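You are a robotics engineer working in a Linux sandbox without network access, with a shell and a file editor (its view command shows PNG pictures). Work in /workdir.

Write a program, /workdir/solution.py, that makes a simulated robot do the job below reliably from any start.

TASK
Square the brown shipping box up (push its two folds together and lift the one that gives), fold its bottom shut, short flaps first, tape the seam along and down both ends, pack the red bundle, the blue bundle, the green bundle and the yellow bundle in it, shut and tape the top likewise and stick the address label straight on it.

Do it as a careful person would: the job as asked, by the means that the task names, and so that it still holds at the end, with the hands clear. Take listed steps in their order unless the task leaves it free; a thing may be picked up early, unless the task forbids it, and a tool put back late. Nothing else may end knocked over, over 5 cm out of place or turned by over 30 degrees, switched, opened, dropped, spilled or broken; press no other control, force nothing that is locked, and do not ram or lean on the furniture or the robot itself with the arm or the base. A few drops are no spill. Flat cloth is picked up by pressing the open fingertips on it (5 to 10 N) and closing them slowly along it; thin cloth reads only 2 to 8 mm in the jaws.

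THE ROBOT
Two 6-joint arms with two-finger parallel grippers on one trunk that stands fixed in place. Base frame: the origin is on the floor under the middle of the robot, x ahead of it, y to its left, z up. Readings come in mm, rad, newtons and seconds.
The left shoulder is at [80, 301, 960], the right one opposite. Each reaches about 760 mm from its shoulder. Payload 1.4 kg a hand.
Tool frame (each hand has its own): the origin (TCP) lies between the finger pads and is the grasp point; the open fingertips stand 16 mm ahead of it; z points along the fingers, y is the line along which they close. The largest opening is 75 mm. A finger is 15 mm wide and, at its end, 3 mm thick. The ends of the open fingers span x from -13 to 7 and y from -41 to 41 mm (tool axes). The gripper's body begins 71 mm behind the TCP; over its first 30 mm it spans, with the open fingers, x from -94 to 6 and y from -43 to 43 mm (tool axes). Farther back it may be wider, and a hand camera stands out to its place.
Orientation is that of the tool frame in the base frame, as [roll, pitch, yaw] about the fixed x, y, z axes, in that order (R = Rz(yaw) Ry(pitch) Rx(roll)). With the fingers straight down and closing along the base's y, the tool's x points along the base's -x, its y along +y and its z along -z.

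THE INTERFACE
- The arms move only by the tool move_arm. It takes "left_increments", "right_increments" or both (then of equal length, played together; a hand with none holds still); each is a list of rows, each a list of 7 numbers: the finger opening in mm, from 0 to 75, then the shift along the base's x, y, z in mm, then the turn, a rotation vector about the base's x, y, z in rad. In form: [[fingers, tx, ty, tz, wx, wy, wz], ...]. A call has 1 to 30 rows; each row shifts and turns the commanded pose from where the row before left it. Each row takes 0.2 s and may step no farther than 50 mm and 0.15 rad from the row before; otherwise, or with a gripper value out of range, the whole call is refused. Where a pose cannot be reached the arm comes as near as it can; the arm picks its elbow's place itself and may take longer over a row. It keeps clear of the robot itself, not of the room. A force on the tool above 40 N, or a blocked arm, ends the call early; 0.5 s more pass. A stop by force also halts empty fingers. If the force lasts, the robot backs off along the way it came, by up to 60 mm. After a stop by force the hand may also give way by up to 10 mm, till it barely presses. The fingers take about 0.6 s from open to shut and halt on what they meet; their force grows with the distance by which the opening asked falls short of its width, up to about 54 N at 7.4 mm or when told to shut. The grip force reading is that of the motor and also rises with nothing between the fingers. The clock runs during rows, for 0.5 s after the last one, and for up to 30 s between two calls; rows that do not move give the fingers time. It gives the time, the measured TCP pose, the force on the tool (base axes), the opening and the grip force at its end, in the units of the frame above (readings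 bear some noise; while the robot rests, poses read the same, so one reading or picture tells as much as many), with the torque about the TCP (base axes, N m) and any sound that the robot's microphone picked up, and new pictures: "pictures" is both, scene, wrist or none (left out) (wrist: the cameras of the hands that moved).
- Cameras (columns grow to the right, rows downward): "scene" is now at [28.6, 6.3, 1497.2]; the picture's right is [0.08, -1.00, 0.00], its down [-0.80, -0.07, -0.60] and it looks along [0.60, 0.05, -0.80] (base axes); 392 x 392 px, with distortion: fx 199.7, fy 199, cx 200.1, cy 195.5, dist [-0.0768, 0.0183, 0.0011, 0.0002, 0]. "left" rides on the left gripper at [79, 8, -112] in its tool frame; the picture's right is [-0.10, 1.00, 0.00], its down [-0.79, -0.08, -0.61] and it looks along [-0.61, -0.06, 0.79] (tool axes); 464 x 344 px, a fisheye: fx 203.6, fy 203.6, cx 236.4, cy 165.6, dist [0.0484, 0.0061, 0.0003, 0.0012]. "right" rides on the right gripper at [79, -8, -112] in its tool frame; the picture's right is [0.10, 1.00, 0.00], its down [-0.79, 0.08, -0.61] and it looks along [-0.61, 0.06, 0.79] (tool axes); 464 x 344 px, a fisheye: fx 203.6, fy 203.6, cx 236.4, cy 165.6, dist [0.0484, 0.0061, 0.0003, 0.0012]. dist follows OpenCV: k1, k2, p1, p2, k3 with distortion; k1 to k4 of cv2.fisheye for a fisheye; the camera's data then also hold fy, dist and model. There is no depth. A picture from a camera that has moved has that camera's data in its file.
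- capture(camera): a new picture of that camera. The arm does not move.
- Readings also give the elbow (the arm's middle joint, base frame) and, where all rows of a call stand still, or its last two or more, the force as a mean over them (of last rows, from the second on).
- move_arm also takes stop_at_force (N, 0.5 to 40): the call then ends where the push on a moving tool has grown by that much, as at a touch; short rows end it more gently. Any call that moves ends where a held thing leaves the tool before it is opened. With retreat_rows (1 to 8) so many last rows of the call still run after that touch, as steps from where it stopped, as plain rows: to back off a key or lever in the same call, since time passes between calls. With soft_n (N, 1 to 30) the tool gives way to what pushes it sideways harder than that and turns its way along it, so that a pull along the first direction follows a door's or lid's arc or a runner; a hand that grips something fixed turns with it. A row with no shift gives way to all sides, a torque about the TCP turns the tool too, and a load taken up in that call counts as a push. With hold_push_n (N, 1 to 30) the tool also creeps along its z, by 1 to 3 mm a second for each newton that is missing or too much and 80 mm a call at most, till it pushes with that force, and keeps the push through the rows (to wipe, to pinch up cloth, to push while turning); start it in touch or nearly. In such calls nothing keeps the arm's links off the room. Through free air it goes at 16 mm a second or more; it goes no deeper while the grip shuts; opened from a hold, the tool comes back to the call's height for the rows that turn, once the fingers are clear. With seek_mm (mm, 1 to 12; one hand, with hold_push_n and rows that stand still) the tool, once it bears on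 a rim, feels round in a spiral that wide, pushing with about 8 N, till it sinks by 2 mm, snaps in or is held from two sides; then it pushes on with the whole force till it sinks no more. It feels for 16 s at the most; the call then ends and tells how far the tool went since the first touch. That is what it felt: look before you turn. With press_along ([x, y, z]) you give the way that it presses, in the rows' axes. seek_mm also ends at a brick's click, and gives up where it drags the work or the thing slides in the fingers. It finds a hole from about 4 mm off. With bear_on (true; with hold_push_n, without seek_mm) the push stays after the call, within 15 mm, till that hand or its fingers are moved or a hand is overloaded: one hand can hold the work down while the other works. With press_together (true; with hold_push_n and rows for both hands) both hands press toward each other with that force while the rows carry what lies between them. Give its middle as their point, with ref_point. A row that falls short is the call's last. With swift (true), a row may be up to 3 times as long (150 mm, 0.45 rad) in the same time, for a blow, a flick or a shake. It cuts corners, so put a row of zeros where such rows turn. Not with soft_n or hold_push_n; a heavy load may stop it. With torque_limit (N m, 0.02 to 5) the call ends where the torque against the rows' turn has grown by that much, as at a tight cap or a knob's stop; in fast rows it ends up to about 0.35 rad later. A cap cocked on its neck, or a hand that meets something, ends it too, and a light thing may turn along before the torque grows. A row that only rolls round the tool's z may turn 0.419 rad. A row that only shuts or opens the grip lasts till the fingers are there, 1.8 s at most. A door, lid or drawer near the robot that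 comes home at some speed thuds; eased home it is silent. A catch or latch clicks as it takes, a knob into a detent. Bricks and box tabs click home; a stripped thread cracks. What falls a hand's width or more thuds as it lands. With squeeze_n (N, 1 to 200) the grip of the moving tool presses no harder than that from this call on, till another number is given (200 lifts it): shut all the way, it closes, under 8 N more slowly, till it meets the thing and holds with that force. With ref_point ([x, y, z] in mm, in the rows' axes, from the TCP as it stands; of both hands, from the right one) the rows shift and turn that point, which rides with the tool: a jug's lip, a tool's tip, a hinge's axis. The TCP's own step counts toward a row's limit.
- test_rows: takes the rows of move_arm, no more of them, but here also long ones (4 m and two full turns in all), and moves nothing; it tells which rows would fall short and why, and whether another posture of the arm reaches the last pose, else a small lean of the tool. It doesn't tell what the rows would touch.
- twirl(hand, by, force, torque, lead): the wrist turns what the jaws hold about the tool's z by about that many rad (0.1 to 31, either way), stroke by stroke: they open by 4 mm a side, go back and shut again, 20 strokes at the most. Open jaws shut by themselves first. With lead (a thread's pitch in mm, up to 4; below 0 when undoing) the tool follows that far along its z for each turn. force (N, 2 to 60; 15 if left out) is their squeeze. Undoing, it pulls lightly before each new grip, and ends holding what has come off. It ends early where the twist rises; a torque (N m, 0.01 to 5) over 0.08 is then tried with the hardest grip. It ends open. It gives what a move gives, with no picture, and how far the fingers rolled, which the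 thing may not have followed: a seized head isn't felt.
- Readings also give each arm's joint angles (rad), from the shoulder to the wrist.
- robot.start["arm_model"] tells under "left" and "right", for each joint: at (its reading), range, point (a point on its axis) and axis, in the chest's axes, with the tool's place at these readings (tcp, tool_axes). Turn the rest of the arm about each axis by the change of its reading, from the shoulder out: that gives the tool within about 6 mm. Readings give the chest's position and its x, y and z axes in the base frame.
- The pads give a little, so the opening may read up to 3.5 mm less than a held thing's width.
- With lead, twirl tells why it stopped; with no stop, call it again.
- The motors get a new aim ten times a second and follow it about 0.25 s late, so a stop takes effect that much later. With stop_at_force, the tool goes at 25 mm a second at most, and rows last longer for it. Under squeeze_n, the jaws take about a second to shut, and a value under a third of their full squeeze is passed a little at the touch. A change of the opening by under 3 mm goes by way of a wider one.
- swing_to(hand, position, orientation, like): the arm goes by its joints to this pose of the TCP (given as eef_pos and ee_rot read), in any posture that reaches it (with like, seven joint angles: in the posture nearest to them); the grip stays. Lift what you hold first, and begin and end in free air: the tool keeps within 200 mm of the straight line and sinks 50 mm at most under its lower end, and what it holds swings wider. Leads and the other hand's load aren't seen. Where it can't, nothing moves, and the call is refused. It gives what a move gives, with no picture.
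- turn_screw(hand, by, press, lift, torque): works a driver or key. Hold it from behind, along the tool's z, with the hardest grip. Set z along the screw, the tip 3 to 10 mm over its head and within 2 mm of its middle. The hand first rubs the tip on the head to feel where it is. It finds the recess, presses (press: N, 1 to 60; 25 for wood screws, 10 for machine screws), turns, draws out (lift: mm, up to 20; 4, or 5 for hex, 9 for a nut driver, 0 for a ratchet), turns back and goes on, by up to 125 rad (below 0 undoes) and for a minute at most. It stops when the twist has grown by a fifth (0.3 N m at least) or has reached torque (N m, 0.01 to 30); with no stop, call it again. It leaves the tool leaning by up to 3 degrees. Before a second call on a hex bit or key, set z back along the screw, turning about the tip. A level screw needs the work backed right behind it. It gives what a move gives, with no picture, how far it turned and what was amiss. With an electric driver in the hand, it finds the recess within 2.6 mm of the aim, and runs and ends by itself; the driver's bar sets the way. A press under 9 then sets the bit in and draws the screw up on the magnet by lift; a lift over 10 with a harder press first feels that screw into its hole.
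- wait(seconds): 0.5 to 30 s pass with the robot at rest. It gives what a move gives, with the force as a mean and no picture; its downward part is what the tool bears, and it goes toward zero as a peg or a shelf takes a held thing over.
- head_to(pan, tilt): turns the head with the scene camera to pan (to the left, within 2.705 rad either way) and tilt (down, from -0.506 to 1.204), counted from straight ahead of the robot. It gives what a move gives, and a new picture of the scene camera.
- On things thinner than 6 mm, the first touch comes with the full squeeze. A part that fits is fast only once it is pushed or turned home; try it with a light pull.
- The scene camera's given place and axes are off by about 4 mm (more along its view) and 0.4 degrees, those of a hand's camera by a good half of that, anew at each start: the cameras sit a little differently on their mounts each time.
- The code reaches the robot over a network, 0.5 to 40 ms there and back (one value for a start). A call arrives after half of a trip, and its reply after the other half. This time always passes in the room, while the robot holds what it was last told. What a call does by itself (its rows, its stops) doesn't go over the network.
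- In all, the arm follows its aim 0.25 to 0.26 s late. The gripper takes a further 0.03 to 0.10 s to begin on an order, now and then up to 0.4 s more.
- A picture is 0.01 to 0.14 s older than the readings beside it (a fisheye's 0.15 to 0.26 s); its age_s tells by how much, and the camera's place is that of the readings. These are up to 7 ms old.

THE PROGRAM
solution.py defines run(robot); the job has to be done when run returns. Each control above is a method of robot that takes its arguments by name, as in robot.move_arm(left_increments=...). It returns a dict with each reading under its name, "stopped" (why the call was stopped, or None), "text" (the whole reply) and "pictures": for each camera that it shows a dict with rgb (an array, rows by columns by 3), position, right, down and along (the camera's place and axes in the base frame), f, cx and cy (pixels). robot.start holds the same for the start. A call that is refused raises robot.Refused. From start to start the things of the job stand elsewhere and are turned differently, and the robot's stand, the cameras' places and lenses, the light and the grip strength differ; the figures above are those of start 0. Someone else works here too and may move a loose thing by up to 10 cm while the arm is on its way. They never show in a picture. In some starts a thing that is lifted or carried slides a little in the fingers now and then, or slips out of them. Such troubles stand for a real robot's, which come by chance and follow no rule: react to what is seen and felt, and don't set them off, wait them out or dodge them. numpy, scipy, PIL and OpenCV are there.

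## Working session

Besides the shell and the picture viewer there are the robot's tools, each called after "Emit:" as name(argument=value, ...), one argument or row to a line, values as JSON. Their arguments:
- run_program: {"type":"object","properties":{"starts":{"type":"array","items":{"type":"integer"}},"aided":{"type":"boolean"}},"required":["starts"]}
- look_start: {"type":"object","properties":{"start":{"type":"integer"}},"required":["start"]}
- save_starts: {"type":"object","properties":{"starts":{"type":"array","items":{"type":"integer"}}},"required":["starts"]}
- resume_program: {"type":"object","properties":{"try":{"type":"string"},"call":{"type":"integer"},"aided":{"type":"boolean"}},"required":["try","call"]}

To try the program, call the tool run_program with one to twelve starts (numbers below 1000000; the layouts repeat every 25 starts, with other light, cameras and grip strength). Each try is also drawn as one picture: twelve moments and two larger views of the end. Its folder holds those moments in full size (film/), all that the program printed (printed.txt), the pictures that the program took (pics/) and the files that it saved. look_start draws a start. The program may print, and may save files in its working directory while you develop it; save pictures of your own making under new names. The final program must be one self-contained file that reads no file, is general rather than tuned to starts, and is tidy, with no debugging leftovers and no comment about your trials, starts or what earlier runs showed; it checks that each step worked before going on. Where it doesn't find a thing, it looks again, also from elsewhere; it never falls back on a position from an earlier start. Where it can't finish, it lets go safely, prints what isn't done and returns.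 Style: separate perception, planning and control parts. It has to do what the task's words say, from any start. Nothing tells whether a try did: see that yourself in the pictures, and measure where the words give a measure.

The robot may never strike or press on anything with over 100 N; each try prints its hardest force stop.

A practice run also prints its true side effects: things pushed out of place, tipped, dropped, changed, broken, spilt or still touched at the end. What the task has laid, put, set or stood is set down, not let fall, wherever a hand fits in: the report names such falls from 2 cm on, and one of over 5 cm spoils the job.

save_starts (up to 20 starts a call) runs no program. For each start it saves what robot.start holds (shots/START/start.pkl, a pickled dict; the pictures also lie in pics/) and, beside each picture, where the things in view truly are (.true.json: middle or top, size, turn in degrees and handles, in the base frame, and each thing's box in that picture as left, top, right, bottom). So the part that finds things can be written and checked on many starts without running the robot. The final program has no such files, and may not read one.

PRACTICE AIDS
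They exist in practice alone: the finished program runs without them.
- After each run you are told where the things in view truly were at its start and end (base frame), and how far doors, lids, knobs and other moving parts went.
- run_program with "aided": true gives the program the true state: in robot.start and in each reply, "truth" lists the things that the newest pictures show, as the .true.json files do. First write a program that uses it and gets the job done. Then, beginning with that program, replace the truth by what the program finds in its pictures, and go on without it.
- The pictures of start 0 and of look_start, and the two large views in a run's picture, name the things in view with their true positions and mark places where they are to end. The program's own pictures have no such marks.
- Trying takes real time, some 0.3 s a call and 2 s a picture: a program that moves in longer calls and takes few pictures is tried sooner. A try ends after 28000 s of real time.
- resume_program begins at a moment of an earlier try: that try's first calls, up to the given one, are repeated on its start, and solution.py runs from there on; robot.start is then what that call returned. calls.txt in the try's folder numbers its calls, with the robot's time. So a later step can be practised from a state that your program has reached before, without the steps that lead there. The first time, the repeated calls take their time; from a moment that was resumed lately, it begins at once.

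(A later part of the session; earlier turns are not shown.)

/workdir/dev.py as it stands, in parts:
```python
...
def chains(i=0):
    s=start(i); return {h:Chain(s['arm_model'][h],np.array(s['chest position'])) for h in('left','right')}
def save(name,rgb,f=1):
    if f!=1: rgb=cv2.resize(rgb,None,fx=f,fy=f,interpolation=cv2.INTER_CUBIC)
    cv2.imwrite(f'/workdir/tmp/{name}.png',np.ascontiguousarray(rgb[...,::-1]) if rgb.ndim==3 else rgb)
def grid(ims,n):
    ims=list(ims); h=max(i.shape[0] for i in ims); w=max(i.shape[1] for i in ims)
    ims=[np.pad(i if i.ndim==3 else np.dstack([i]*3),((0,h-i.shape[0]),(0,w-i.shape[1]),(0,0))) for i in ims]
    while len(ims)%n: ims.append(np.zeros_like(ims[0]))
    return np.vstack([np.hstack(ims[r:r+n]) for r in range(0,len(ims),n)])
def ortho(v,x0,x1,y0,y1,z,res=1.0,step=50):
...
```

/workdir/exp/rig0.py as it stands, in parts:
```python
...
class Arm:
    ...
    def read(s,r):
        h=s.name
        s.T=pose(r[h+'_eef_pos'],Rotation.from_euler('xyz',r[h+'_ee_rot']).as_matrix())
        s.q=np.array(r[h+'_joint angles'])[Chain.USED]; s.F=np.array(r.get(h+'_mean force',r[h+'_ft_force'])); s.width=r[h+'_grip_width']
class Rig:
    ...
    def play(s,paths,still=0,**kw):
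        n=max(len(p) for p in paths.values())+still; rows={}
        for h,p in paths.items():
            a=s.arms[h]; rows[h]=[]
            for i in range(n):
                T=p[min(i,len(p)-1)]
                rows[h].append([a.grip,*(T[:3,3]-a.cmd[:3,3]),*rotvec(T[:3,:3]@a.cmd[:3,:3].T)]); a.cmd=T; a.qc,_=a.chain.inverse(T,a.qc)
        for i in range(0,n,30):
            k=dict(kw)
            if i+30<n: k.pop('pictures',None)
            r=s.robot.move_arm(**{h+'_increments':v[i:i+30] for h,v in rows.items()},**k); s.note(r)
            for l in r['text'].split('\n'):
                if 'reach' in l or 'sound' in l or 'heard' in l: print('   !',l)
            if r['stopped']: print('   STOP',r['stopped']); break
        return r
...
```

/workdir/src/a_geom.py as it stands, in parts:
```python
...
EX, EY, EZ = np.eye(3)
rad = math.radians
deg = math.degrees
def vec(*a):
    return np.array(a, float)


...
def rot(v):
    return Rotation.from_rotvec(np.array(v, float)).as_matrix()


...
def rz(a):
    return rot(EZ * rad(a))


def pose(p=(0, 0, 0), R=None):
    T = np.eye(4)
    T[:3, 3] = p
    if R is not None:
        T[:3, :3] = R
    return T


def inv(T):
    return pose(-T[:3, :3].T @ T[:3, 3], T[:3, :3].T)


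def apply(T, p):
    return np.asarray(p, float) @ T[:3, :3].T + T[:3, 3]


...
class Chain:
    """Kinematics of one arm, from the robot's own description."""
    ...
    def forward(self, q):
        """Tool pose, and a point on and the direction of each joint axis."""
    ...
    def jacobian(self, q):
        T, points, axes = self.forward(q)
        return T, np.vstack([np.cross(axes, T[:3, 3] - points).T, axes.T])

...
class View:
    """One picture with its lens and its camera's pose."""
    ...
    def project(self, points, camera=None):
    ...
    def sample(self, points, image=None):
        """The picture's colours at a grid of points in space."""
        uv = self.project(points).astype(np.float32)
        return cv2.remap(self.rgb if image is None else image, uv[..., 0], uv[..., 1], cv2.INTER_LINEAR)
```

```bash
cd /workdir; cat > exp/calib_dev.py <<'E'
exec(open('/workdir/dev.py').read())
from scipy.ndimage import map_coordinates
def flatbox(T):
    f=T['brown shipping box back wall']; a=np.array(f['axis']); 
    c=np.array(T['brown shipping box inside']['top']); yaw=T['brown shipping box inside']['yaw']+90
    if 'brown shipping box left wall' in T:
        d=np.array(T['brown shipping box left wall']['centre'])-f['pivot']; yaw=deg(math.atan2(-d[0],d[1]))
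    return pose(vec(*f['pivot'][:2],740)+rz(yaw)@vec(0,205,0),rz(yaw))
def segs(B,card,p):
    a=136.5
    S=[((-a,-205,13),(-a,30,13)),((a,-205,13),(a,30,13)),((-a,-205,13),(a,-205,13)),((-a+4,205,7),(a-4,205,7)),((a-4,205,7),(a-4,40,13))]
    S=[apply(B,np.array(s)) for s in S[1:]]
    Cd=pose(vec(*card['centre'][:2],740)+vec(p[0],p[1],0),rz(card['yaw']+90+p[2]))
    lean=rad(27+p[3]);Ln=297+p[4]
    c=apply(Cd,np.array([(-96,210,2),(-96,-210,2),(-96+Ln*math.sin(lean),-210,Ln*math.cos(lean)),(-96+Ln*math.sin(lean),210,Ln*math.cos(lean))]))
    S+=[c[[i,(i+1)%4]] for i in range(4)]
    return np.array(S)
def pts(S,n=16):
    t=np.linspace(.05,.95,n)[None,:,None]; P=(S[:,:1]*(1-t)+S[:,1:]*t).reshape(-1,3)
    D=np.repeat(S[:,1]-S[:,0],n,0); return P,D/np.linalg.norm(D,axis=1,keepdims=True)
def profile(v,lab,ok,P,D,cam,R):
    uv=v.project(P,cam); t=v.project(P+D,cam)-uv; n=np.c_[-t[:,1],t[:,0]]; n/=np.linalg.norm(n,axis=1,keepdims=True)
    s=np.arange(-R-1,R+1.01,.25); g=(uv[:,None]+n[:,None]*s[None,:,None]).astype(np.float32)
    c=cv2.remap(lab,g[...,0],g[...,1],cv2.INTER_LINEAR); o=cv2.remap(ok,g[...,0],g[...,1],cv2.INTER_NEAREST).min(1)>0
    e=np.linalg.norm(c[:,8:]-c[:,:-8],axis=2); k=e.argmax(1)
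    return uv+n*s[4:-4][k][:,None],n,o&(e.max(1)>4)&(k>0)&(k<e.shape[1]-1)
def prep(v): return cv2.GaussianBlur(cv2.cvtColor(v.rgb.astype(np.float32)/255,cv2.COLOR_RGB2Lab)*np.float32([1,1.5,1.5]),(0,0),.8)
def err(T,x): return T@pose(x[:3],rot(x[3:6]/57.3))@inv(T)
out={}
for st in (0,2,6):
  L=pickle.load(open(f'runs/003_start{st}/log.pkl','rb')); TR={t['name']:t for r in L for t in r.get('truth',[])}
  B=flatbox(TR); card=TR['leaflet']; items=[]
  for h in ('left','right'):
    R=[r for r in L if h in r['pictures'] and 'scene' not in r['pictures']]
    mx=np.percentile([r['pictures'][h]['rgb'].max(2) for r in R],50,axis=0)
    ok=cv2.erode((mx>0.55*np.median(mx[40:120,150:320])).astype(np.uint8),np.ones((7,7)),borderValue=0); ok[255:,120:350]=0
    P,D=pts(segs(B,card,np.zeros(5)))
    for r in R:
        v=View(r['pictures'][h]); lab=prep(v); T=pose(r[h+'_eef_pos'],Rotation.from_euler('xyz',r[h+'_ee_rot']).as_matrix())
        b=cv2.GaussianBlur(lab,(0,0),2.2); gx=cv2.Sobel(b,-1,1,0); gy=cv2.Sobel(b,-1,0,1); best=(-1,None)
        ok2=cv2.erode(ok,np.ones((5,5)))
        for w in np.stack(np.meshgrid(np.arange(-5,5.1,1.),np.arange(-8,8.1,1),np.arange(-6,6.1,2)),-1).reshape(-1,3):
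            cam=err(T,np.r_[0,0,0,w])@v.pose; uv=v.project(np.r_[P,P+D],cam); t=uv[len(P):]-uv[:len(P)]; uv=uv[:len(P)]; t/=np.linalg.norm(t,axis=1,keepdims=True)
            i=np.clip(uv.round().astype(int),0,[463,343]); G=np.linalg.norm(gx[i[:,1],i[:,0]]*-t[:,1:]+gy[i[:,1],i[:,0]]*t[:,:1],axis=1)
            sc=(np.minimum(G,35)*ok2[i[:,1],i[:,0]]).sum()/(ok2[i[:,1],i[:,0]].sum()+15)
            if sc>best[0]: best=(sc,np.r_[0,0,0,w])
        items.append(dict(h=h,v=v,lab=lab,ok=ok,T=T,x=best[1],r=r))
  p=np.zeros(5)
  for Rg in (7,5,4,3,2.5,2.5):
    P,D=pts(segs(B,card,p))
    for it in items: it['m']=profile(it['v'],it['lab'],it['ok'],P,D,err(it['T'],it['x'])@it['v'].pose,Rg)
    def res1(it,x,P):
        m,n,o=it['m']; return np.r_[(((it['v'].project(P,err(it['T'],x)@it['v'].pose)-m)*n).sum(1)*o),x[:3]/40,x[3:]/20]
    for _ in range(4):
        P=pts(segs(B,card,p))[0]; Pd=[pts(segs(B,card,p+.01*e))[0] for e in np.eye(5)]; H=np.eye(5)*.01; g=np.zeros(5)
        for it in items:
            r0=res1(it,it['x'],P); w=1/np.sqrt(1+(r0/.6)**2)
            A=np.array([(res1(it,it['x']+.01*e,P)-r0)*100 for e in np.eye(6)]).T*w[:,None]; Bm=np.array([(res1(it,it['x'],Q)-r0)*100 for Q in Pd]).T*w[:,None]
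            Ai=np.linalg.pinv(A); Pr=np.eye(len(r0))-A@Ai; H+=Bm.T@Pr@Bm; g+=Bm.T@Pr@(r0*w); it['l']=(Ai,Bm,r0*w); it['sd']=np.sqrt(np.diag(Ai@Ai.T))*.5; it['rms']=np.median(np.abs(r0[:-6][it['m'][2]]))
        dp=-np.linalg.solve(H,g); p+=dp
        for it in items: it['x']=it['x']-it['l'][0]@(it['l'][2]+it['l'][1]@dp)
  print(st,'card',p)
  out[st]=[dict(h=it['h'],x=it['x'],sd=it['sd'],rms=it['rms'],n=it['m'][2].sum(),T=it['T'],cam=it['v'].pose,q=np.array(it['r'][it['h']+'_joint angles'])[Chain.USED],qc=it['r']['cmd'][it['h']][1]) for it in items]
  if st==0:
    ims=[]
    for it in items[20:32]:
        im=it['v'].rgb.copy()
        for u in it['v'].project(P,err(it['T'],it['x'])@it['v'].pose): cv2.circle(im,tuple(u.round().astype(int)),1,(0,255,0),-1)
        ims.append(im)
    save('a',grid(ims,3))
pickle.dump(out,open('tmp/calib.pkl','wb'))
for o in out[0][26:]: print(o['h'],o['x'],round(o['rms'],2),o['n'],o['q'])
E
time python3 exp/calib_dev.py
```

```text
Traceback (most recent call last):
  File "/workdir/exp/calib_dev.py", line 32, in <module>
    B=flatbox(TR); card=TR['leaflet']; items=[]
                        ~~^^^^^^^^^^^
KeyError: 'leaflet'

real	0m0.450s
user	0m0.546s
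sys	0m0.072s
```

View /workdir/tmp/a.png

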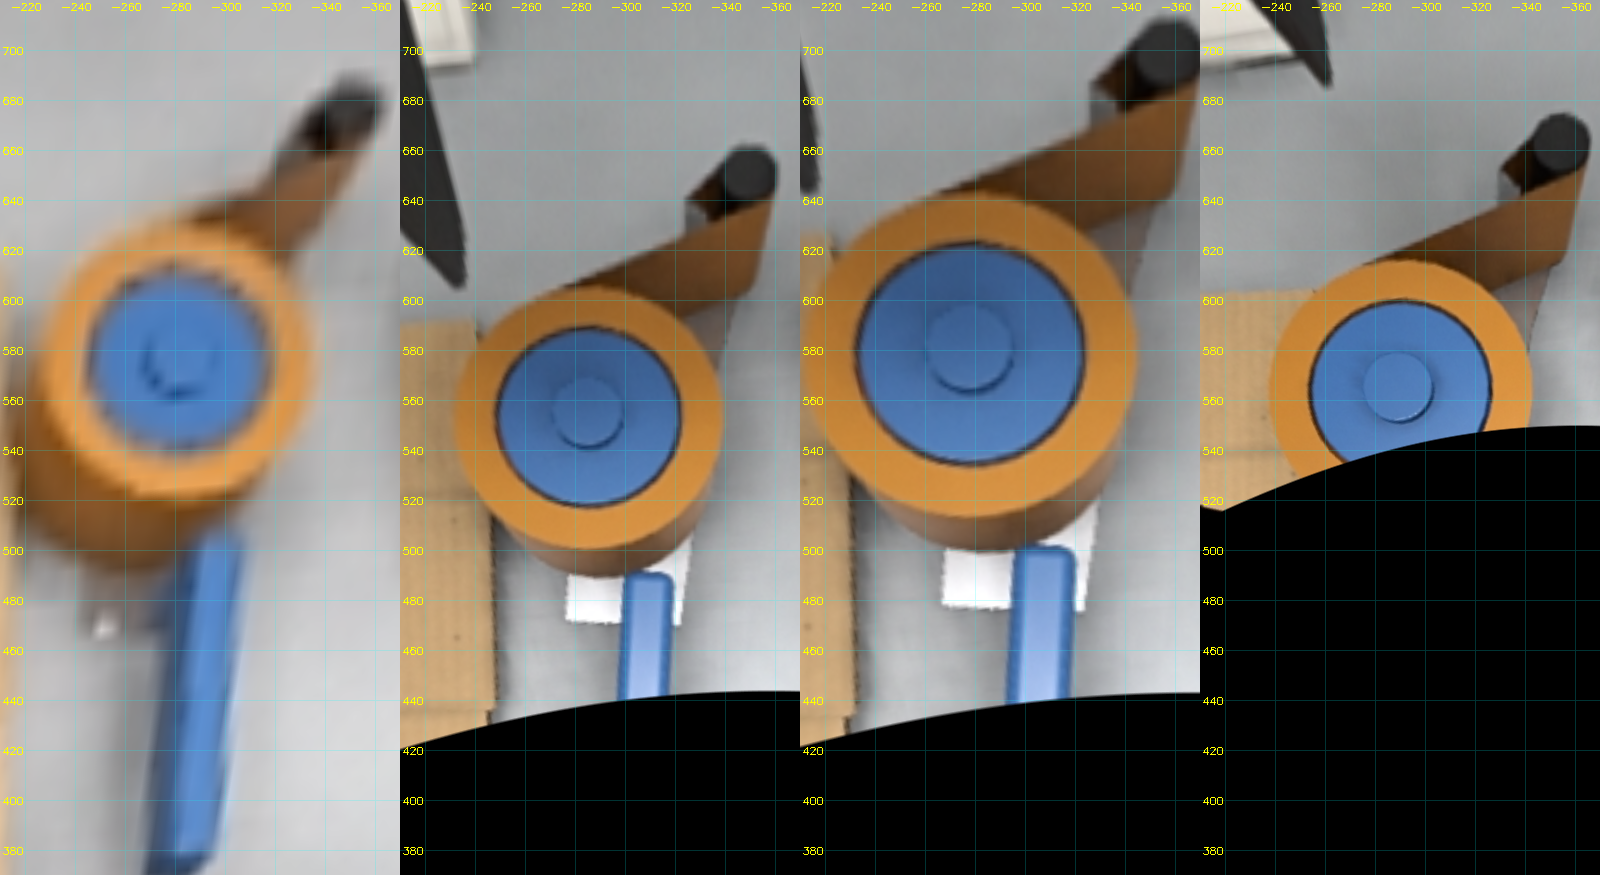

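```bash
cd /workdir; rm tmp/a.png; python3 - <<'E'
s=open('exp/calib_dev.py').read()
s=s.replace("card=TR['leaflet']; items=[]","""items=[]
  v=View(L[2]['pictures']['scene']); b=cv2.GaussianBlur(prep(v),(0,0),1); gx=cv2.Sobel(b,-1,1,0); gy=cv2.Sobel(b,-1,0,1); best=(-1,None)
  P0,D0=pts(segs(B,dict(centre=[0,0],yaw=-90),np.zeros(5))[4:])
  for yaw in range(-16,17,2):
    Pr,Dr=P0@rz(yaw).T,D0@rz(yaw).T
    G=np.stack(np.meshgrid(np.arange(680,950,5.),np.arange(-250,300,5.),[0]),-1).reshape(-1,1,3)
    uv=v.project(Pr+G); t=v.project(Pr+Dr+G)-uv; t/=np.linalg.norm(t,axis=-1,keepdims=True); i=np.clip(uv.round().astype(int),0,391)
    sc=np.minimum(np.abs(gx[i[...,1],i[...,0],0]*-t[...,1]+gy[i[...,1],i[...,0],0]*t[...,0]),50).sum(1)
    if sc.max()>best[0]: best=(sc.max(),dict(centre=G[sc.argmax(),0],yaw=yaw-90))
  card=best[1]; print(card)""")
open('exp/calib_dev.py','w').write(s)
E
time python3 exp/calib_dev.py
```

```text
{'centre': array([875., -10.,   0.]), 'yaw': -86}
0 card [ 0.36  0.97 -1.1   3.86 -3.05]
{'centre': array([ 720., -105.,    0.]), 'yaw': -90}
2 card [ 0.33  5.78 -1.97  4.29  2.22]
{'centre': array([855., -15.,   0.]), 'yaw': -88}
6 card [-16.2   -3.69  -2.11   3.98  -2.35]
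right [-11.31   1.83   0.23   0.11   0.64   1.7 ] 0.23 108 [0.65 0.1  1.66 0.93 1.9  1.09]
right [-10.41  -6.63   0.71  -0.42   0.63   2.2 ] 0.23 110 [ 0.13 -0.37  2.46  0.2   0.97  0.23]
right [ 2.03 -6.42  2.73 -0.72 -0.34  2.42] 0.21 102 [ 0.64 -0.01  2.17  0.09  1.83 -0.61]
right [ 6.31 -2.73 -1.39  0.02 -0.41  1.91] 0.25 88 [ 0.38  0.13  1.35  1.26  1.4  -1.45]
right [  0.45 -11.11   3.23  -1.67  -0.42   1.87] 0.22 90 [ 0.91  0.7   1.49  0.17  2.63 -0.07]
right [ -3.01 -10.56   2.36  -0.49  -0.19   1.73] 0.23 107 [ 0.4  -0.03  1.48  1.23  1.4  -0.43]
right [-12.53  -0.19  -2.39  -0.44   0.28   1.78] 0.24 112 [1.12 0.1  1.47 1.38 2.17 1.29]
right [-16.57  -4.55   7.76  -0.12   1.12   2.1 ] 0.25 107 [-0.55 -0.51  2.24  0.93  0.78  0.2 ]
right [ -4.63 -21.17   0.08  -2.09  -0.15   1.96] 0.23 111 [ 1.29 -0.02  2.3   0.25  2.59  0.41]
right [-7.96 -3.67  3.95 -0.64  0.3   2.02] 0.25 103 [ 0.67 -0.38  2.43  0.09  2.    0.43]
right [-10.08  -7.13   1.    -0.4    0.54   2.17] 0.25 111 [ 0.03 -0.28  2.29  0.34  0.95  0.12]
right [-1.82 -1.31  2.8  -0.36 -0.04  2.16] 0.2 56 [ 1.03  0.55  1.87 -0.32  2.38 -1.31]
right [-9.5  -5.01  3.39 -0.36  0.37  2.37] 0.22 89 [ 0.19 -0.52  2.15  0.44  1.2   0.29]
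right [ 6.02 -1.7  -0.48 -0.02 -1.17  2.13] 0.21 67 [ 1.2   0.89  1.28  0.53  2.6  -0.84]
right [-3.48 -9.35 -7.27 -1.41 -0.07  1.72] 0.19 82 [ 1.1   0.48  1.45  0.53  2.36 -0.07]
right [-1.03  7.03 -0.06  0.65  0.01  1.63] 0.19 90 [0.71 0.24 1.66 0.53 1.88 1.62]
right [-3.76  5.86  0.58  0.57  0.05  1.99] 0.21 93 [0.77 0.29 1.91 0.12 2.25 1.38]
right [-2.17 -7.65  1.39 -1.44  0.05  2.12] 0.2 97 [ 0.71  0.31  1.88  0.05  2.09 -0.11]
right [ 1.8  -7.63  8.15 -0.67 -0.03  2.81] 0.24 105 [-0.16  0.11  2.41 -0.27  0.63 -0.93]
right [-13.04   2.31   5.84   0.72   1.03   2.27] 0.24 98 [-0.39  0.39  2.19  0.14  0.41  0.7 ]
right [-4.1   0.44  2.42 -0.43  0.28  2.18] 0.24 101 [0.66 0.71 0.58 1.26 1.73 0.2 ]
right [-3.06 -7.85  4.51 -1.24  0.37  2.17] 0.22 107 [ 0.47  0.11  2.21 -0.18  1.67 -0.12]
right [-8.05  1.84  8.09  0.48  0.33  2.37] 0.2 92 [-0.38  0.36  2.27 -0.27  0.52  0.76]
right [-12.44  -0.5    3.95   0.37   0.41   3.11] 0.2 95 [-0.24  0.48  2.4  -0.82  0.39  0.57]
right [-9.75  0.69  2.74 -0.38  0.9   1.88] 0.23 97 [0.52 0.36 1.32 0.87 1.87 0.97]
right [-2.6  -7.27 -3.4  -0.53 -0.3   1.9 ] 0.21 95 [1.07 0.54 1.26 1.17 2.1  0.2 ]
real	0m27.389s
user	0m27.302s
sys	0m0.293s
```

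View /workdir/tmp/a.png

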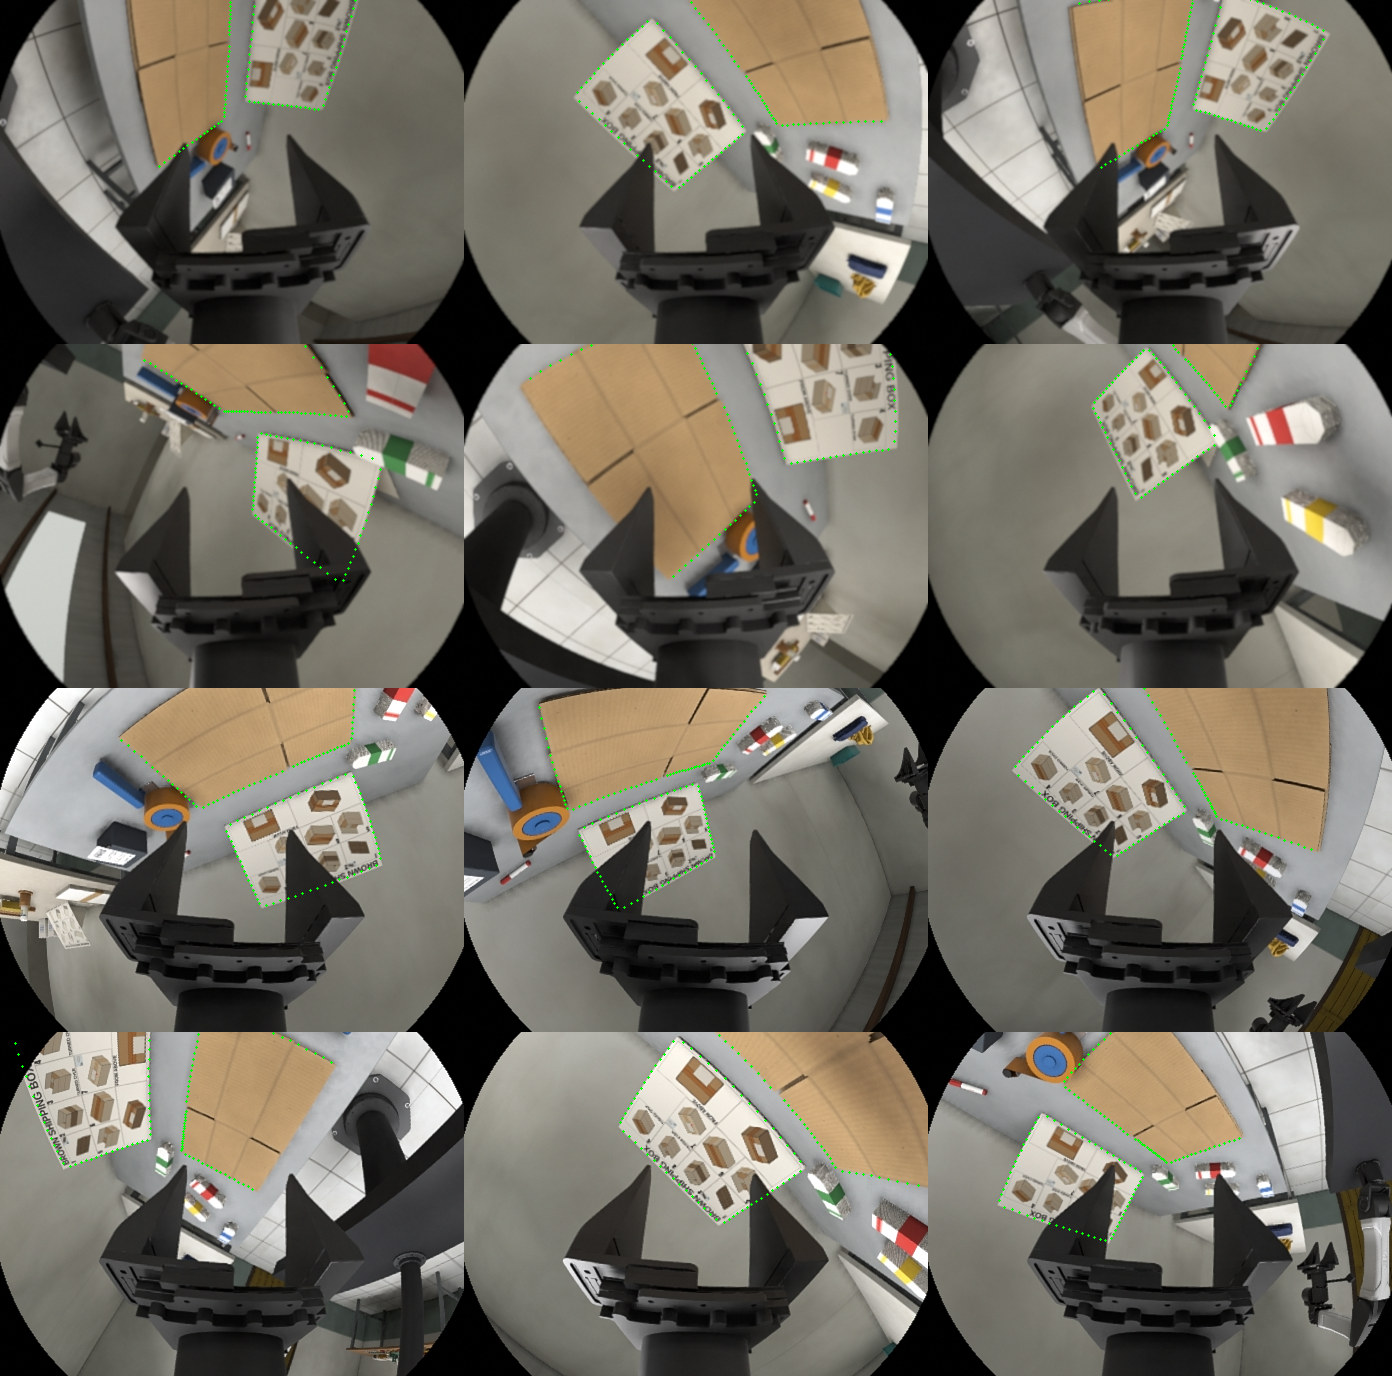

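```bash
cd /workdir; sed -i 's/lean=rad(27+p\[3\]);Ln=297+p\[4\]/lean=rad(30+p[3]);Ln=306+p[4]/; s/np.arange(-8,8.1,1)/np.arange(-7,7.1,1)/' exp/calib_dev.py; python3 exp/calib_dev.py | head -6
cat > exp/calib_fit.py <<'E'
exec(open('/workdir/dev.py').read())
out=pickle.load(open('tmp/calib.pkl','rb')); C=chains(0)
for st in out:
  for h in C:
    O=[o for o in out[st] if o['h']==h and o['n']>60 and o['rms']<.4]
    def feats(o,names):
        T,J=C[h].jacobian(o['q']); R=T[:3,:3]; M=np.vstack([R.T@J[:3]/57.3,R.T@J[3:]]); _,p,a=C[h].forward(o['q'])
        hand=apply(T,(-40,0,-110)); m=[(hand,.9),(p[4],.4),(p[3],.6),(p[2],1.3)]
        tau=np.array([sum(np.cross(c-p[j],-EZ*9.81*w)@a[j]/1000 for c,w in m[:[4,4,3,2,1,1][j]]) for j in range(6)])
        F=dict(off=M[:,:5],tool=np.eye(6),toolrot=np.eye(6)[:,3:],grav=(M*tau)[:,1:],back=(M*np.tanh(tau/.1))[:,3:],lag=M*np.tanh((o['qc']-o['q'])/.006))
        return np.hstack([F[n] for n in names])
    print(st,h,len(O),'mean',np.median([o['x'] for o in O],0),'sd',np.std([o['x'] for o in O],0),'meas sd',np.median([o['sd'] for o in O],0))
    for names in (['off','tool'],['off','tool','grav'],['off','tool','lag']):
        A=np.array([feats(o,names) for o in O]); y=np.array([o['x'] for o in O]); w=1/np.array([o['sd'] for o in O])
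        s=least_squares(lambda p:np.r_[((A@p-y)*w).ravel(),p/5],np.zeros(A.shape[2]),loss='soft_l1')
        print('   ',names,s.x,'res',1.48*np.median(np.abs(A@s.x-y),0))
E
python3 exp/calib_fit.py
```

```text
{'centre': array([875.,  -5.,   0.]), 'yaw': -88}
0 card [  0.29  -4.     0.91   0.85 -12.07]
{'centre': array([ 720., -105.,    0.]), 'yaw': -92}
2 card [ 0.32  5.75  0.03  1.3  -6.72]
{'centre': array([845., -20.,   0.]), 'yaw': -88}
6 card [ -6.13   1.14  -2.09   1.   -11.21]
0 left 26 mean [-2.39  4.88  1.73  0.33  0.91  4.06] sd [4.5  5.95 5.74 1.99 0.96 1.43] meas sd [1.35 1.5  1.36 0.17 0.17 0.08]
    ['off', 'tool'] [-0.74  1.97 -4.06  4.4  -0.8   2.3   3.85  5.42 -0.37  0.27  5.42] res [4.58 3.5  2.4  0.79 0.38 0.27]
    ['off', 'tool', 'grav'] [-0.79  1.36 -4.4   4.81 -0.98  2.23  3.72  7.72 -0.03  0.08  5.43  0.06 -0.    0.53  2.05  8.72] res [5.21 4.16 3.18 0.45 0.3  0.18]
    ['off', 'tool', 'lag'] [-0.79  1.97 -4.27  4.83 -0.98  1.85  3.93  5.99 -0.29  0.02  5.53 -0.41 -0.04 -0.07 -0.06 -0.5  -0.22] res [5.24 3.32 2.93 0.6  0.37 0.1 ]
0 right 25 mean [-4.04 -4.68  2.13 -0.45  0.28  2.09] sd [5.84 6.16 3.39 0.74 0.49 0.33] meas sd [1.01 1.47 0.93 0.19 0.14 0.07]
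    ['off', 'tool'] [ 0.31  0.48 -1.67  1.45 -0.1  -3.78 -4.22  3.02 -0.16  0.    2.26] res [7.44 6.74 2.7  0.49 0.33 0.16]
    ['off', 'tool', 'grav'] [ 0.39  0.48 -1.26  1.36 -0.14 -4.5  -4.84  3.28 -0.13 -0.15  2.34  0.   -0.09  0.34  0.86  8.33] res [7.98 7.17 2.78 0.55 0.3  0.15]
    ['off', 'tool', 'lag'] [ 0.36  0.58 -1.77  1.57 -0.16 -4.35 -4.84  3.04 -0.11 -0.13  2.32 -0.16 -0.15 -0.01 -0.08 -0.24 -0.06] res [7.81 7.18 2.16 0.55 0.26 0.19]
2 left 25 mean [-5.01  6.35 -7.71  0.4  -1.39  1.6 ] sd [7.43 7.32 2.38 1.18 0.95 1.57] meas sd [1.25 1.57 1.17 0.2  0.16 0.1 ]
    ['off', 'tool'] [ 0.07  0.73 -0.93 -2.08 -0.88  3.84  3.54 -9.87 -0.38  0.01  0.68] res [3.62 3.79 1.27 0.52 0.49 0.45]
    ['off', 'tool', 'grav'] [-0.03  0.2  -0.82 -1.65 -1.05  3.7   3.56 -8.59 -0.04 -0.19  0.69  0.06 -0.11  0.59  1.77 14.5 ] res [3.4  3.78 2.96 0.35 0.34 0.21]
    ['off', 'tool', 'lag'] [ 0.02  0.8  -1.35 -1.58 -1.03  3.9   3.58 -8.96 -0.3  -0.13  0.76 -0.43 -0.09 -0.2  -0.12 -0.39 -0.4 ] res [2.94 3.28 1.58 0.37 0.46 0.2 ]
2 right 23 mean [-5.49 -0.67 -4.77 -0.16 -1.07 -1.48] sd [3.41 6.24 5.42 1.61 1.17 1.45] meas sd [1.09 1.46 0.68 0.2  0.16 0.09]
    ['off', 'tool'] [ 0.96 -0.27 -0.12 -2.08  1.39  0.43 -2.28 -2.6  -0.36  0.34 -1.24] res [3.97 3.55 2.33 0.82 0.69 0.23]
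    ['off', 'tool', 'grav'] [ 0.93 -0.68  0.29 -1.75  1.3  -0.11 -2.02 -1.53 -0.5   0.27 -1.23  0.02 -0.05 -0.12  2.26  7.3 ] res [3.55 3.64 1.54 0.5  0.63 0.21]
    ['off', 'tool', 'lag'] [ 0.87 -0.54  0.08 -2.26  1.22  0.4  -2.05 -1.57 -0.57  0.38 -1.34 -0.17  0.01  0.05 -0.17 -0.55 -0.29] res [4.25 2.93 1.47 0.86 0.57 0.14]
6 left 26 mean [-0.91  4.63  7.43  0.28  1.53 -0.66] sd [6.52 4.92 2.63 2.21 1.32 2.21] meas sd [1.25 1.41 1.25 0.16 0.17 0.08]
    ['off', 'tool'] [-0.43  2.05 -3.82  5.16  0.09  0.14  4.55  9.05  0.14  0.09  1.1 ] res [6.7  5.49 1.78 0.52 0.47 0.21]
    ['off', 'tool', 'grav'] [-0.39  2.05 -4.41  5.29  0.04  0.33  4.65  9.87  0.18 -0.12  1.05 -0.    0.06  0.41  0.96  5.65] res [5.6  5.68 1.92 0.24 0.48 0.14]
    ['off', 'tool', 'lag'] [-0.36  2.28 -4.22  5.58  0.    0.15  5.    8.89  0.02 -0.18  1.17 -0.41 -0.09 -0.06 -0.16 -0.27 -0.16] res [6.3  5.1  2.5  0.37 0.31 0.12]
6 right 25 mean [ 4.19 -4.34  0.28 -0.94  1.43 -0.68] sd [5.62 5.88 3.41 1.68 0.86 1.38] meas sd [0.94 1.42 0.85 0.19 0.13 0.07]
    ['off', 'tool'] [-0.36  1.32 -2.79  3.81 -1.02  3.29 -4.31  0.49 -0.14  0.01 -0.61] res [5.6  8.29 1.92 0.99 0.42 0.26]
    ['off', 'tool', 'grav'] [-0.34  1.37 -1.95  3.47 -1.2   2.65 -4.55  1.2  -0.09 -0.18 -0.61 -0.02 -0.16  0.61  1.59  8.09] res [6.41 7.75 2.74 0.5  0.31 0.31]
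    ['off', 'tool', 'lag'] [-0.32  1.3  -2.75  3.86 -1.21  3.11 -4.86  0.92 -0.05 -0.1  -0.62 -0.16 -0.15  0.05 -0.04 -0.33 -0.1 ] res [5.11 8.86 1.9  0.77 0.26 0.17]
```

```bash
cd /workdir; python3 - <<'E'
s=open('exp/calib_fit.py').read()
s=s.replace("F=dict(","F=dict(base=np.vstack([R.T,np.zeros((3,3))]),tilt=np.array([np.r_[R.T@np.cross(e,T[:3,3]-p[1])/57.3,R.T@e] for e in (EX,EY)]).T,")
s=s.replace("(['off','tool'],['off','tool','grav'],['off','tool','lag'])","(['off','tool','base'],['off','tool','base','grav'],['off','tool','base','back'],['off','tool','base','lag'])")
open('exp/calib_fit.py','w').write(s)
E
python3 exp/calib_fit.py | sed "s/'off', 'tool', //; s/  */ /g"
```

```text
0 left 26 mean [-2.39 4.88 1.73 0.33 0.91 4.06] sd [4.5 5.95 5.74 1.99 0.96 1.43] meas sd [1.35 1.5 1.36 0.17 0.17 0.08]
 ['base'] [-0.58 0.87 0.04 1.4 -0.73 2.56 3.04 -4.26 -0.39 0.2 5.34 11.84 -3.41 7.39] res [1.88 4.21 2.56 0.77 0.33 0.26]
 ['base', 'grav'] [-0.65 -0.36 0.57 1.02 -0.96 2.46 3.23 -4.17 -0.06 -0.01 5.31 15.17 -4.55 9.98 0.09 0.06 0.6 2.23 10.24] res [2.26 2.85 1.97 0.45 0.23 0.11]
 ['base', 'back'] [-0.64 0.76 0.3 1.43 -0.94 2.89 3.55 -3.19 -0.23 0.04 5.37 12.55 -3.54 9.93 0.11 0.59 1.24] res [2.23 4.07 2.56 0.5 0.28 0.15]
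 ['base', 'lag'] [-0.64 0.71 0.13 1.69 -0.93 2.4 3.5 -4.97 -0.33 -0.03 5.43 13.17 -4.39 7.49 -0.38 -0.04 -0.11 -0.06 -0.52 -0.24] res [1.85 2.3 1.56 0.54 0.36 0.09]
0 right 25 mean [-4.04 -4.68 2.13 -0.45 0.28 2.09] sd [5.84 6.16 3.39 0.74 0.49 0.33] meas sd [1.01 1.47 0.93 0.19 0.14 0.07]
 ['base'] [ 0.95 0.36 -0.28 0.19 0.1 -0.82 -0.35 -2.17 0.06 0.03 2.66 11.02 -8.37 2.44] res [2.92 3.81 2.75 0.52 0.32 0.21]
 ['base', 'grav'] [ 0.98 -0.03 0.22 -0.08 0.07 -0.79 -0.47 -1.4 -0.01 -0.09 2.7 11.88 -8.14 3.5 0.02 -0.05 0.4 1.38 6.62] res [3.22 3.93 2.47 0.32 0.19 0.13]
 ['base', 'back'] [ 0.97 0.28 -0.09 -0.17 0.13 -0.91 -0.42 -1.12 -0.04 -0.08 2.7 10.93 -8.39 4. 0.36 0.36 0.82] res [3.09 4.07 2.52 0.32 0.28 0.12]
 ['base', 'lag'] [ 1.01 0.48 -0.39 0.24 0.09 -0.41 -0.62 -1.61 0.01 -0.09 2.74 10.63 -8.8 3.28 -0.21 -0.06 -0.05 -0.17 -0.37 -0.08] res [2.69 3.68 1.76 0.38 0.17 0.15]
2 left 25 mean [-5.01 6.35 -7.71 0.4 -1.39 1.6 ] sd [7.43 7.32 2.38 1.18 0.95 1.57] meas sd [1.25 1.57 1.17 0.2 0.16 0.1 ]
 ['base'] [ 0.3 0.85 -0.41 -2.73 -0.87 3.43 3.32 -6.84 -0.48 -0.02 0.52 -1.2 4. 4.84] res [3. 2.29 1.47 0.41 0.3 0.43]
 ['base', 'grav'] [ 0.12 0.01 0.86 -3.11 -1.03 3.6 3.25 -7.74 -0.1 -0.2 0.59 1.37 1.66 6.68 0.07 -0.13 0.72 1.72 14.78] res [3.26 2.22 1.7 0.4 0.38 0.2 ]
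 ['base', 'back'] [ 0.16 0.87 -0.28 -2.74 -1.03 3.68 3.6 -6.48 -0.29 -0.18 0.63 -0.91 2.99 7.06 0.18 0.46 1.67] res [3.46 2.17 1.46 0.39 0.3 0.2 ]
 ['base', 'lag'] [ 0.2 0.81 -0.2 -2.74 -1.01 3.67 3.66 -7.35 -0.38 -0.13 0.65 -0.17 2.34 6.22 -0.43 -0.07 -0.16 -0.09 -0.39 -0.38] res [3. 1.98 1.47 0.34 0.39 0.2 ]
2 right 23 mean [-5.49 -0.67 -4.77 -0.16 -1.07 -1.48] sd [3.41 6.24 5.42 1.61 1.17 1.45] meas sd [1.09 1.46 0.68 0.2 0.16 0.09]
 ['base'] [ 1.24 -0.7 -0.01 -1.79 1.34 -0.73 -1.04 -2.26 -0.2 0.23 -1.07 1.32 -3.17 -2.83] res [3.49 4.42 2.06 0.61 0.65 0.24]
 ['base', 'grav'] [ 1.26 -1.37 0.72 -1.55 1.33 -0.92 -0.91 -1.24 -0.32 0.3 -1. 2.19 -3.32 -2.22 0.05 -0.08 -0.12 2.1 7.63] res [3.13 4.64 1.59 0.48 0.61 0.16]
 ['base', 'back'] [ 1.23 -0.7 0.24 -0.94 1.32 -0.71 -1.42 -0.7 -0.37 0.25 -1.04 0.77 -3.43 -0.44 -1.01 0.55 0.93] res [4.1 4.07 1.82 0.61 0.49 0.18]
 ['base', 'lag'] [ 1.11 -0.69 -0.09 -2.02 1.25 -0.48 -1. 0.13 -0.47 0.4 -1.21 -0.94 -3.39 -1.76 -0.15 0.04 0.05 -0.21 -0.51 -0.3 ] res [3.78 3.65 1.18 0.84 0.5 0.14]
6 left 26 mean [-0.91 4.63 7.43 0.28 1.53 -0.66] sd [6.52 4.92 2.63 2.21 1.32 2.21] meas sd [1.25 1.41 1.25 0.16 0.17 0.08]
 ['base'] [ 0.1 0.63 0.03 2.76 0.27 1.95 1.46 -2.06 0.03 -0.09 0.79 17.04 0.16 3.79] res [1.47 2.68 1.29 0.55 0.19 0.24]
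 ['base', 'grav'] [ 0.12 0.03 0.33 2.37 0.18 1.87 1.47 -1.88 0.09 -0.29 0.74 18.56 -0.26 5.76 0.05 0.02 0.64 1.27 7.12] res [1.43 2.42 1.96 0.23 0.22 0.2 ]
 ['base', 'back'] [ 0.09 0.63 0.23 2.68 0.07 2.02 1.66 -1.34 -0.02 -0.23 0.84 17.43 0.36 5.97 0.12 0.36 1.03] res [1.51 2.92 1.49 0.29 0.17 0.23]
 ['base', 'lag'] [ 0.08 0.67 0.11 2.85 0.13 1.9 1.77 -2.56 -0.06 -0.31 0.88 17.62 -0.46 4.7 -0.35 -0.13 -0.19 -0.23 -0.38 -0.19] res [2.07 2.24 2.07 0.43 0.21 0.11]
6 right 25 mean [ 4.19 -4.34 0.28 -0.94 1.43 -0.68] sd [5.62 5.88 3.41 1.68 0.86 1.38] meas sd [0.94 1.42 0.85 0.19 0.13 0.07]
 ['base'] [ 0.31 0.25 -0.39 2.49 -0.73 6.64 0.02 -10.06 0.1 -0.03 -0.18 18.26 -3.19 0.16] res [2.22 4.28 1.66 0.87 0.28 0.21]
 ['base', 'grav'] [ 0.37 -0.35 0.22 1.87 -0.99 6.65 -0. -8.93 0.06 -0.21 -0.13 19.81 -3.79 2.38 0.04 -0. 0.53 2.37 5.06] res [2.58 4.13 2.35 0.57 0.28 0.17]
 ['base', 'back'] [ 0.32 0.11 0.09 1.02 -0.94 6.57 0.01 -8.4 0.03 -0.19 -0.14 18.44 -3.96 3.01 1.22 0.56 0.8 ] res [2.12 3.68 1.75 0.51 0.26 0.21]
 ['base', 'lag'] [ 0.28 0.24 -0.23 2.34 -1.02 7.17 -0.49 -9. 0.13 -0.14 -0.21 17.9 -3.42 1.74 -0.17 -0.14 -0.08 -0.12 -0.47 -0.1 ] res [1.81 3.44 2.01 0.68 0.15 0.19]
```

```bash
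cd /workdir; rm -f tmp/a.png; python3 - <<'E'
exec(open('exp/calib_dev.py').read().split("out={}")[0])
out=pickle.load(open('tmp/calib.pkl','rb'))
L=pickle.load(open(f'runs/003_start0/log.pkl','rb')); R=[r for r in L if 'right' in r['pictures'] and 'scene' not in r['pictures']]
ims=[]
for k in (0,2,4,5,15,20):
    o=out[0][26+k]; v=View(R[k]['pictures']['right']); v.pose=err(o['T'],o['x'])@v.pose
    a=ortho(v,350,800,-260,220,752,1.0)
    Cd=pose((875.3,-9,740),rz(2.9)); S,Y=np.meshgrid(np.arange(330,-20,-1.),np.arange(240,-240,-1.),indexing='ij'); l=rad(30.85)
    b=v.sample(apply(Cd,np.dstack([-96+S*math.sin(l),Y,S*math.cos(l)]))).copy(); cv2.rectangle(b,(30,330-294),(450,330),(0,255,0))
    ims.append(np.vstack([b,a]))
save('a',grid(ims,3))
E
```

```text
(no output)
```

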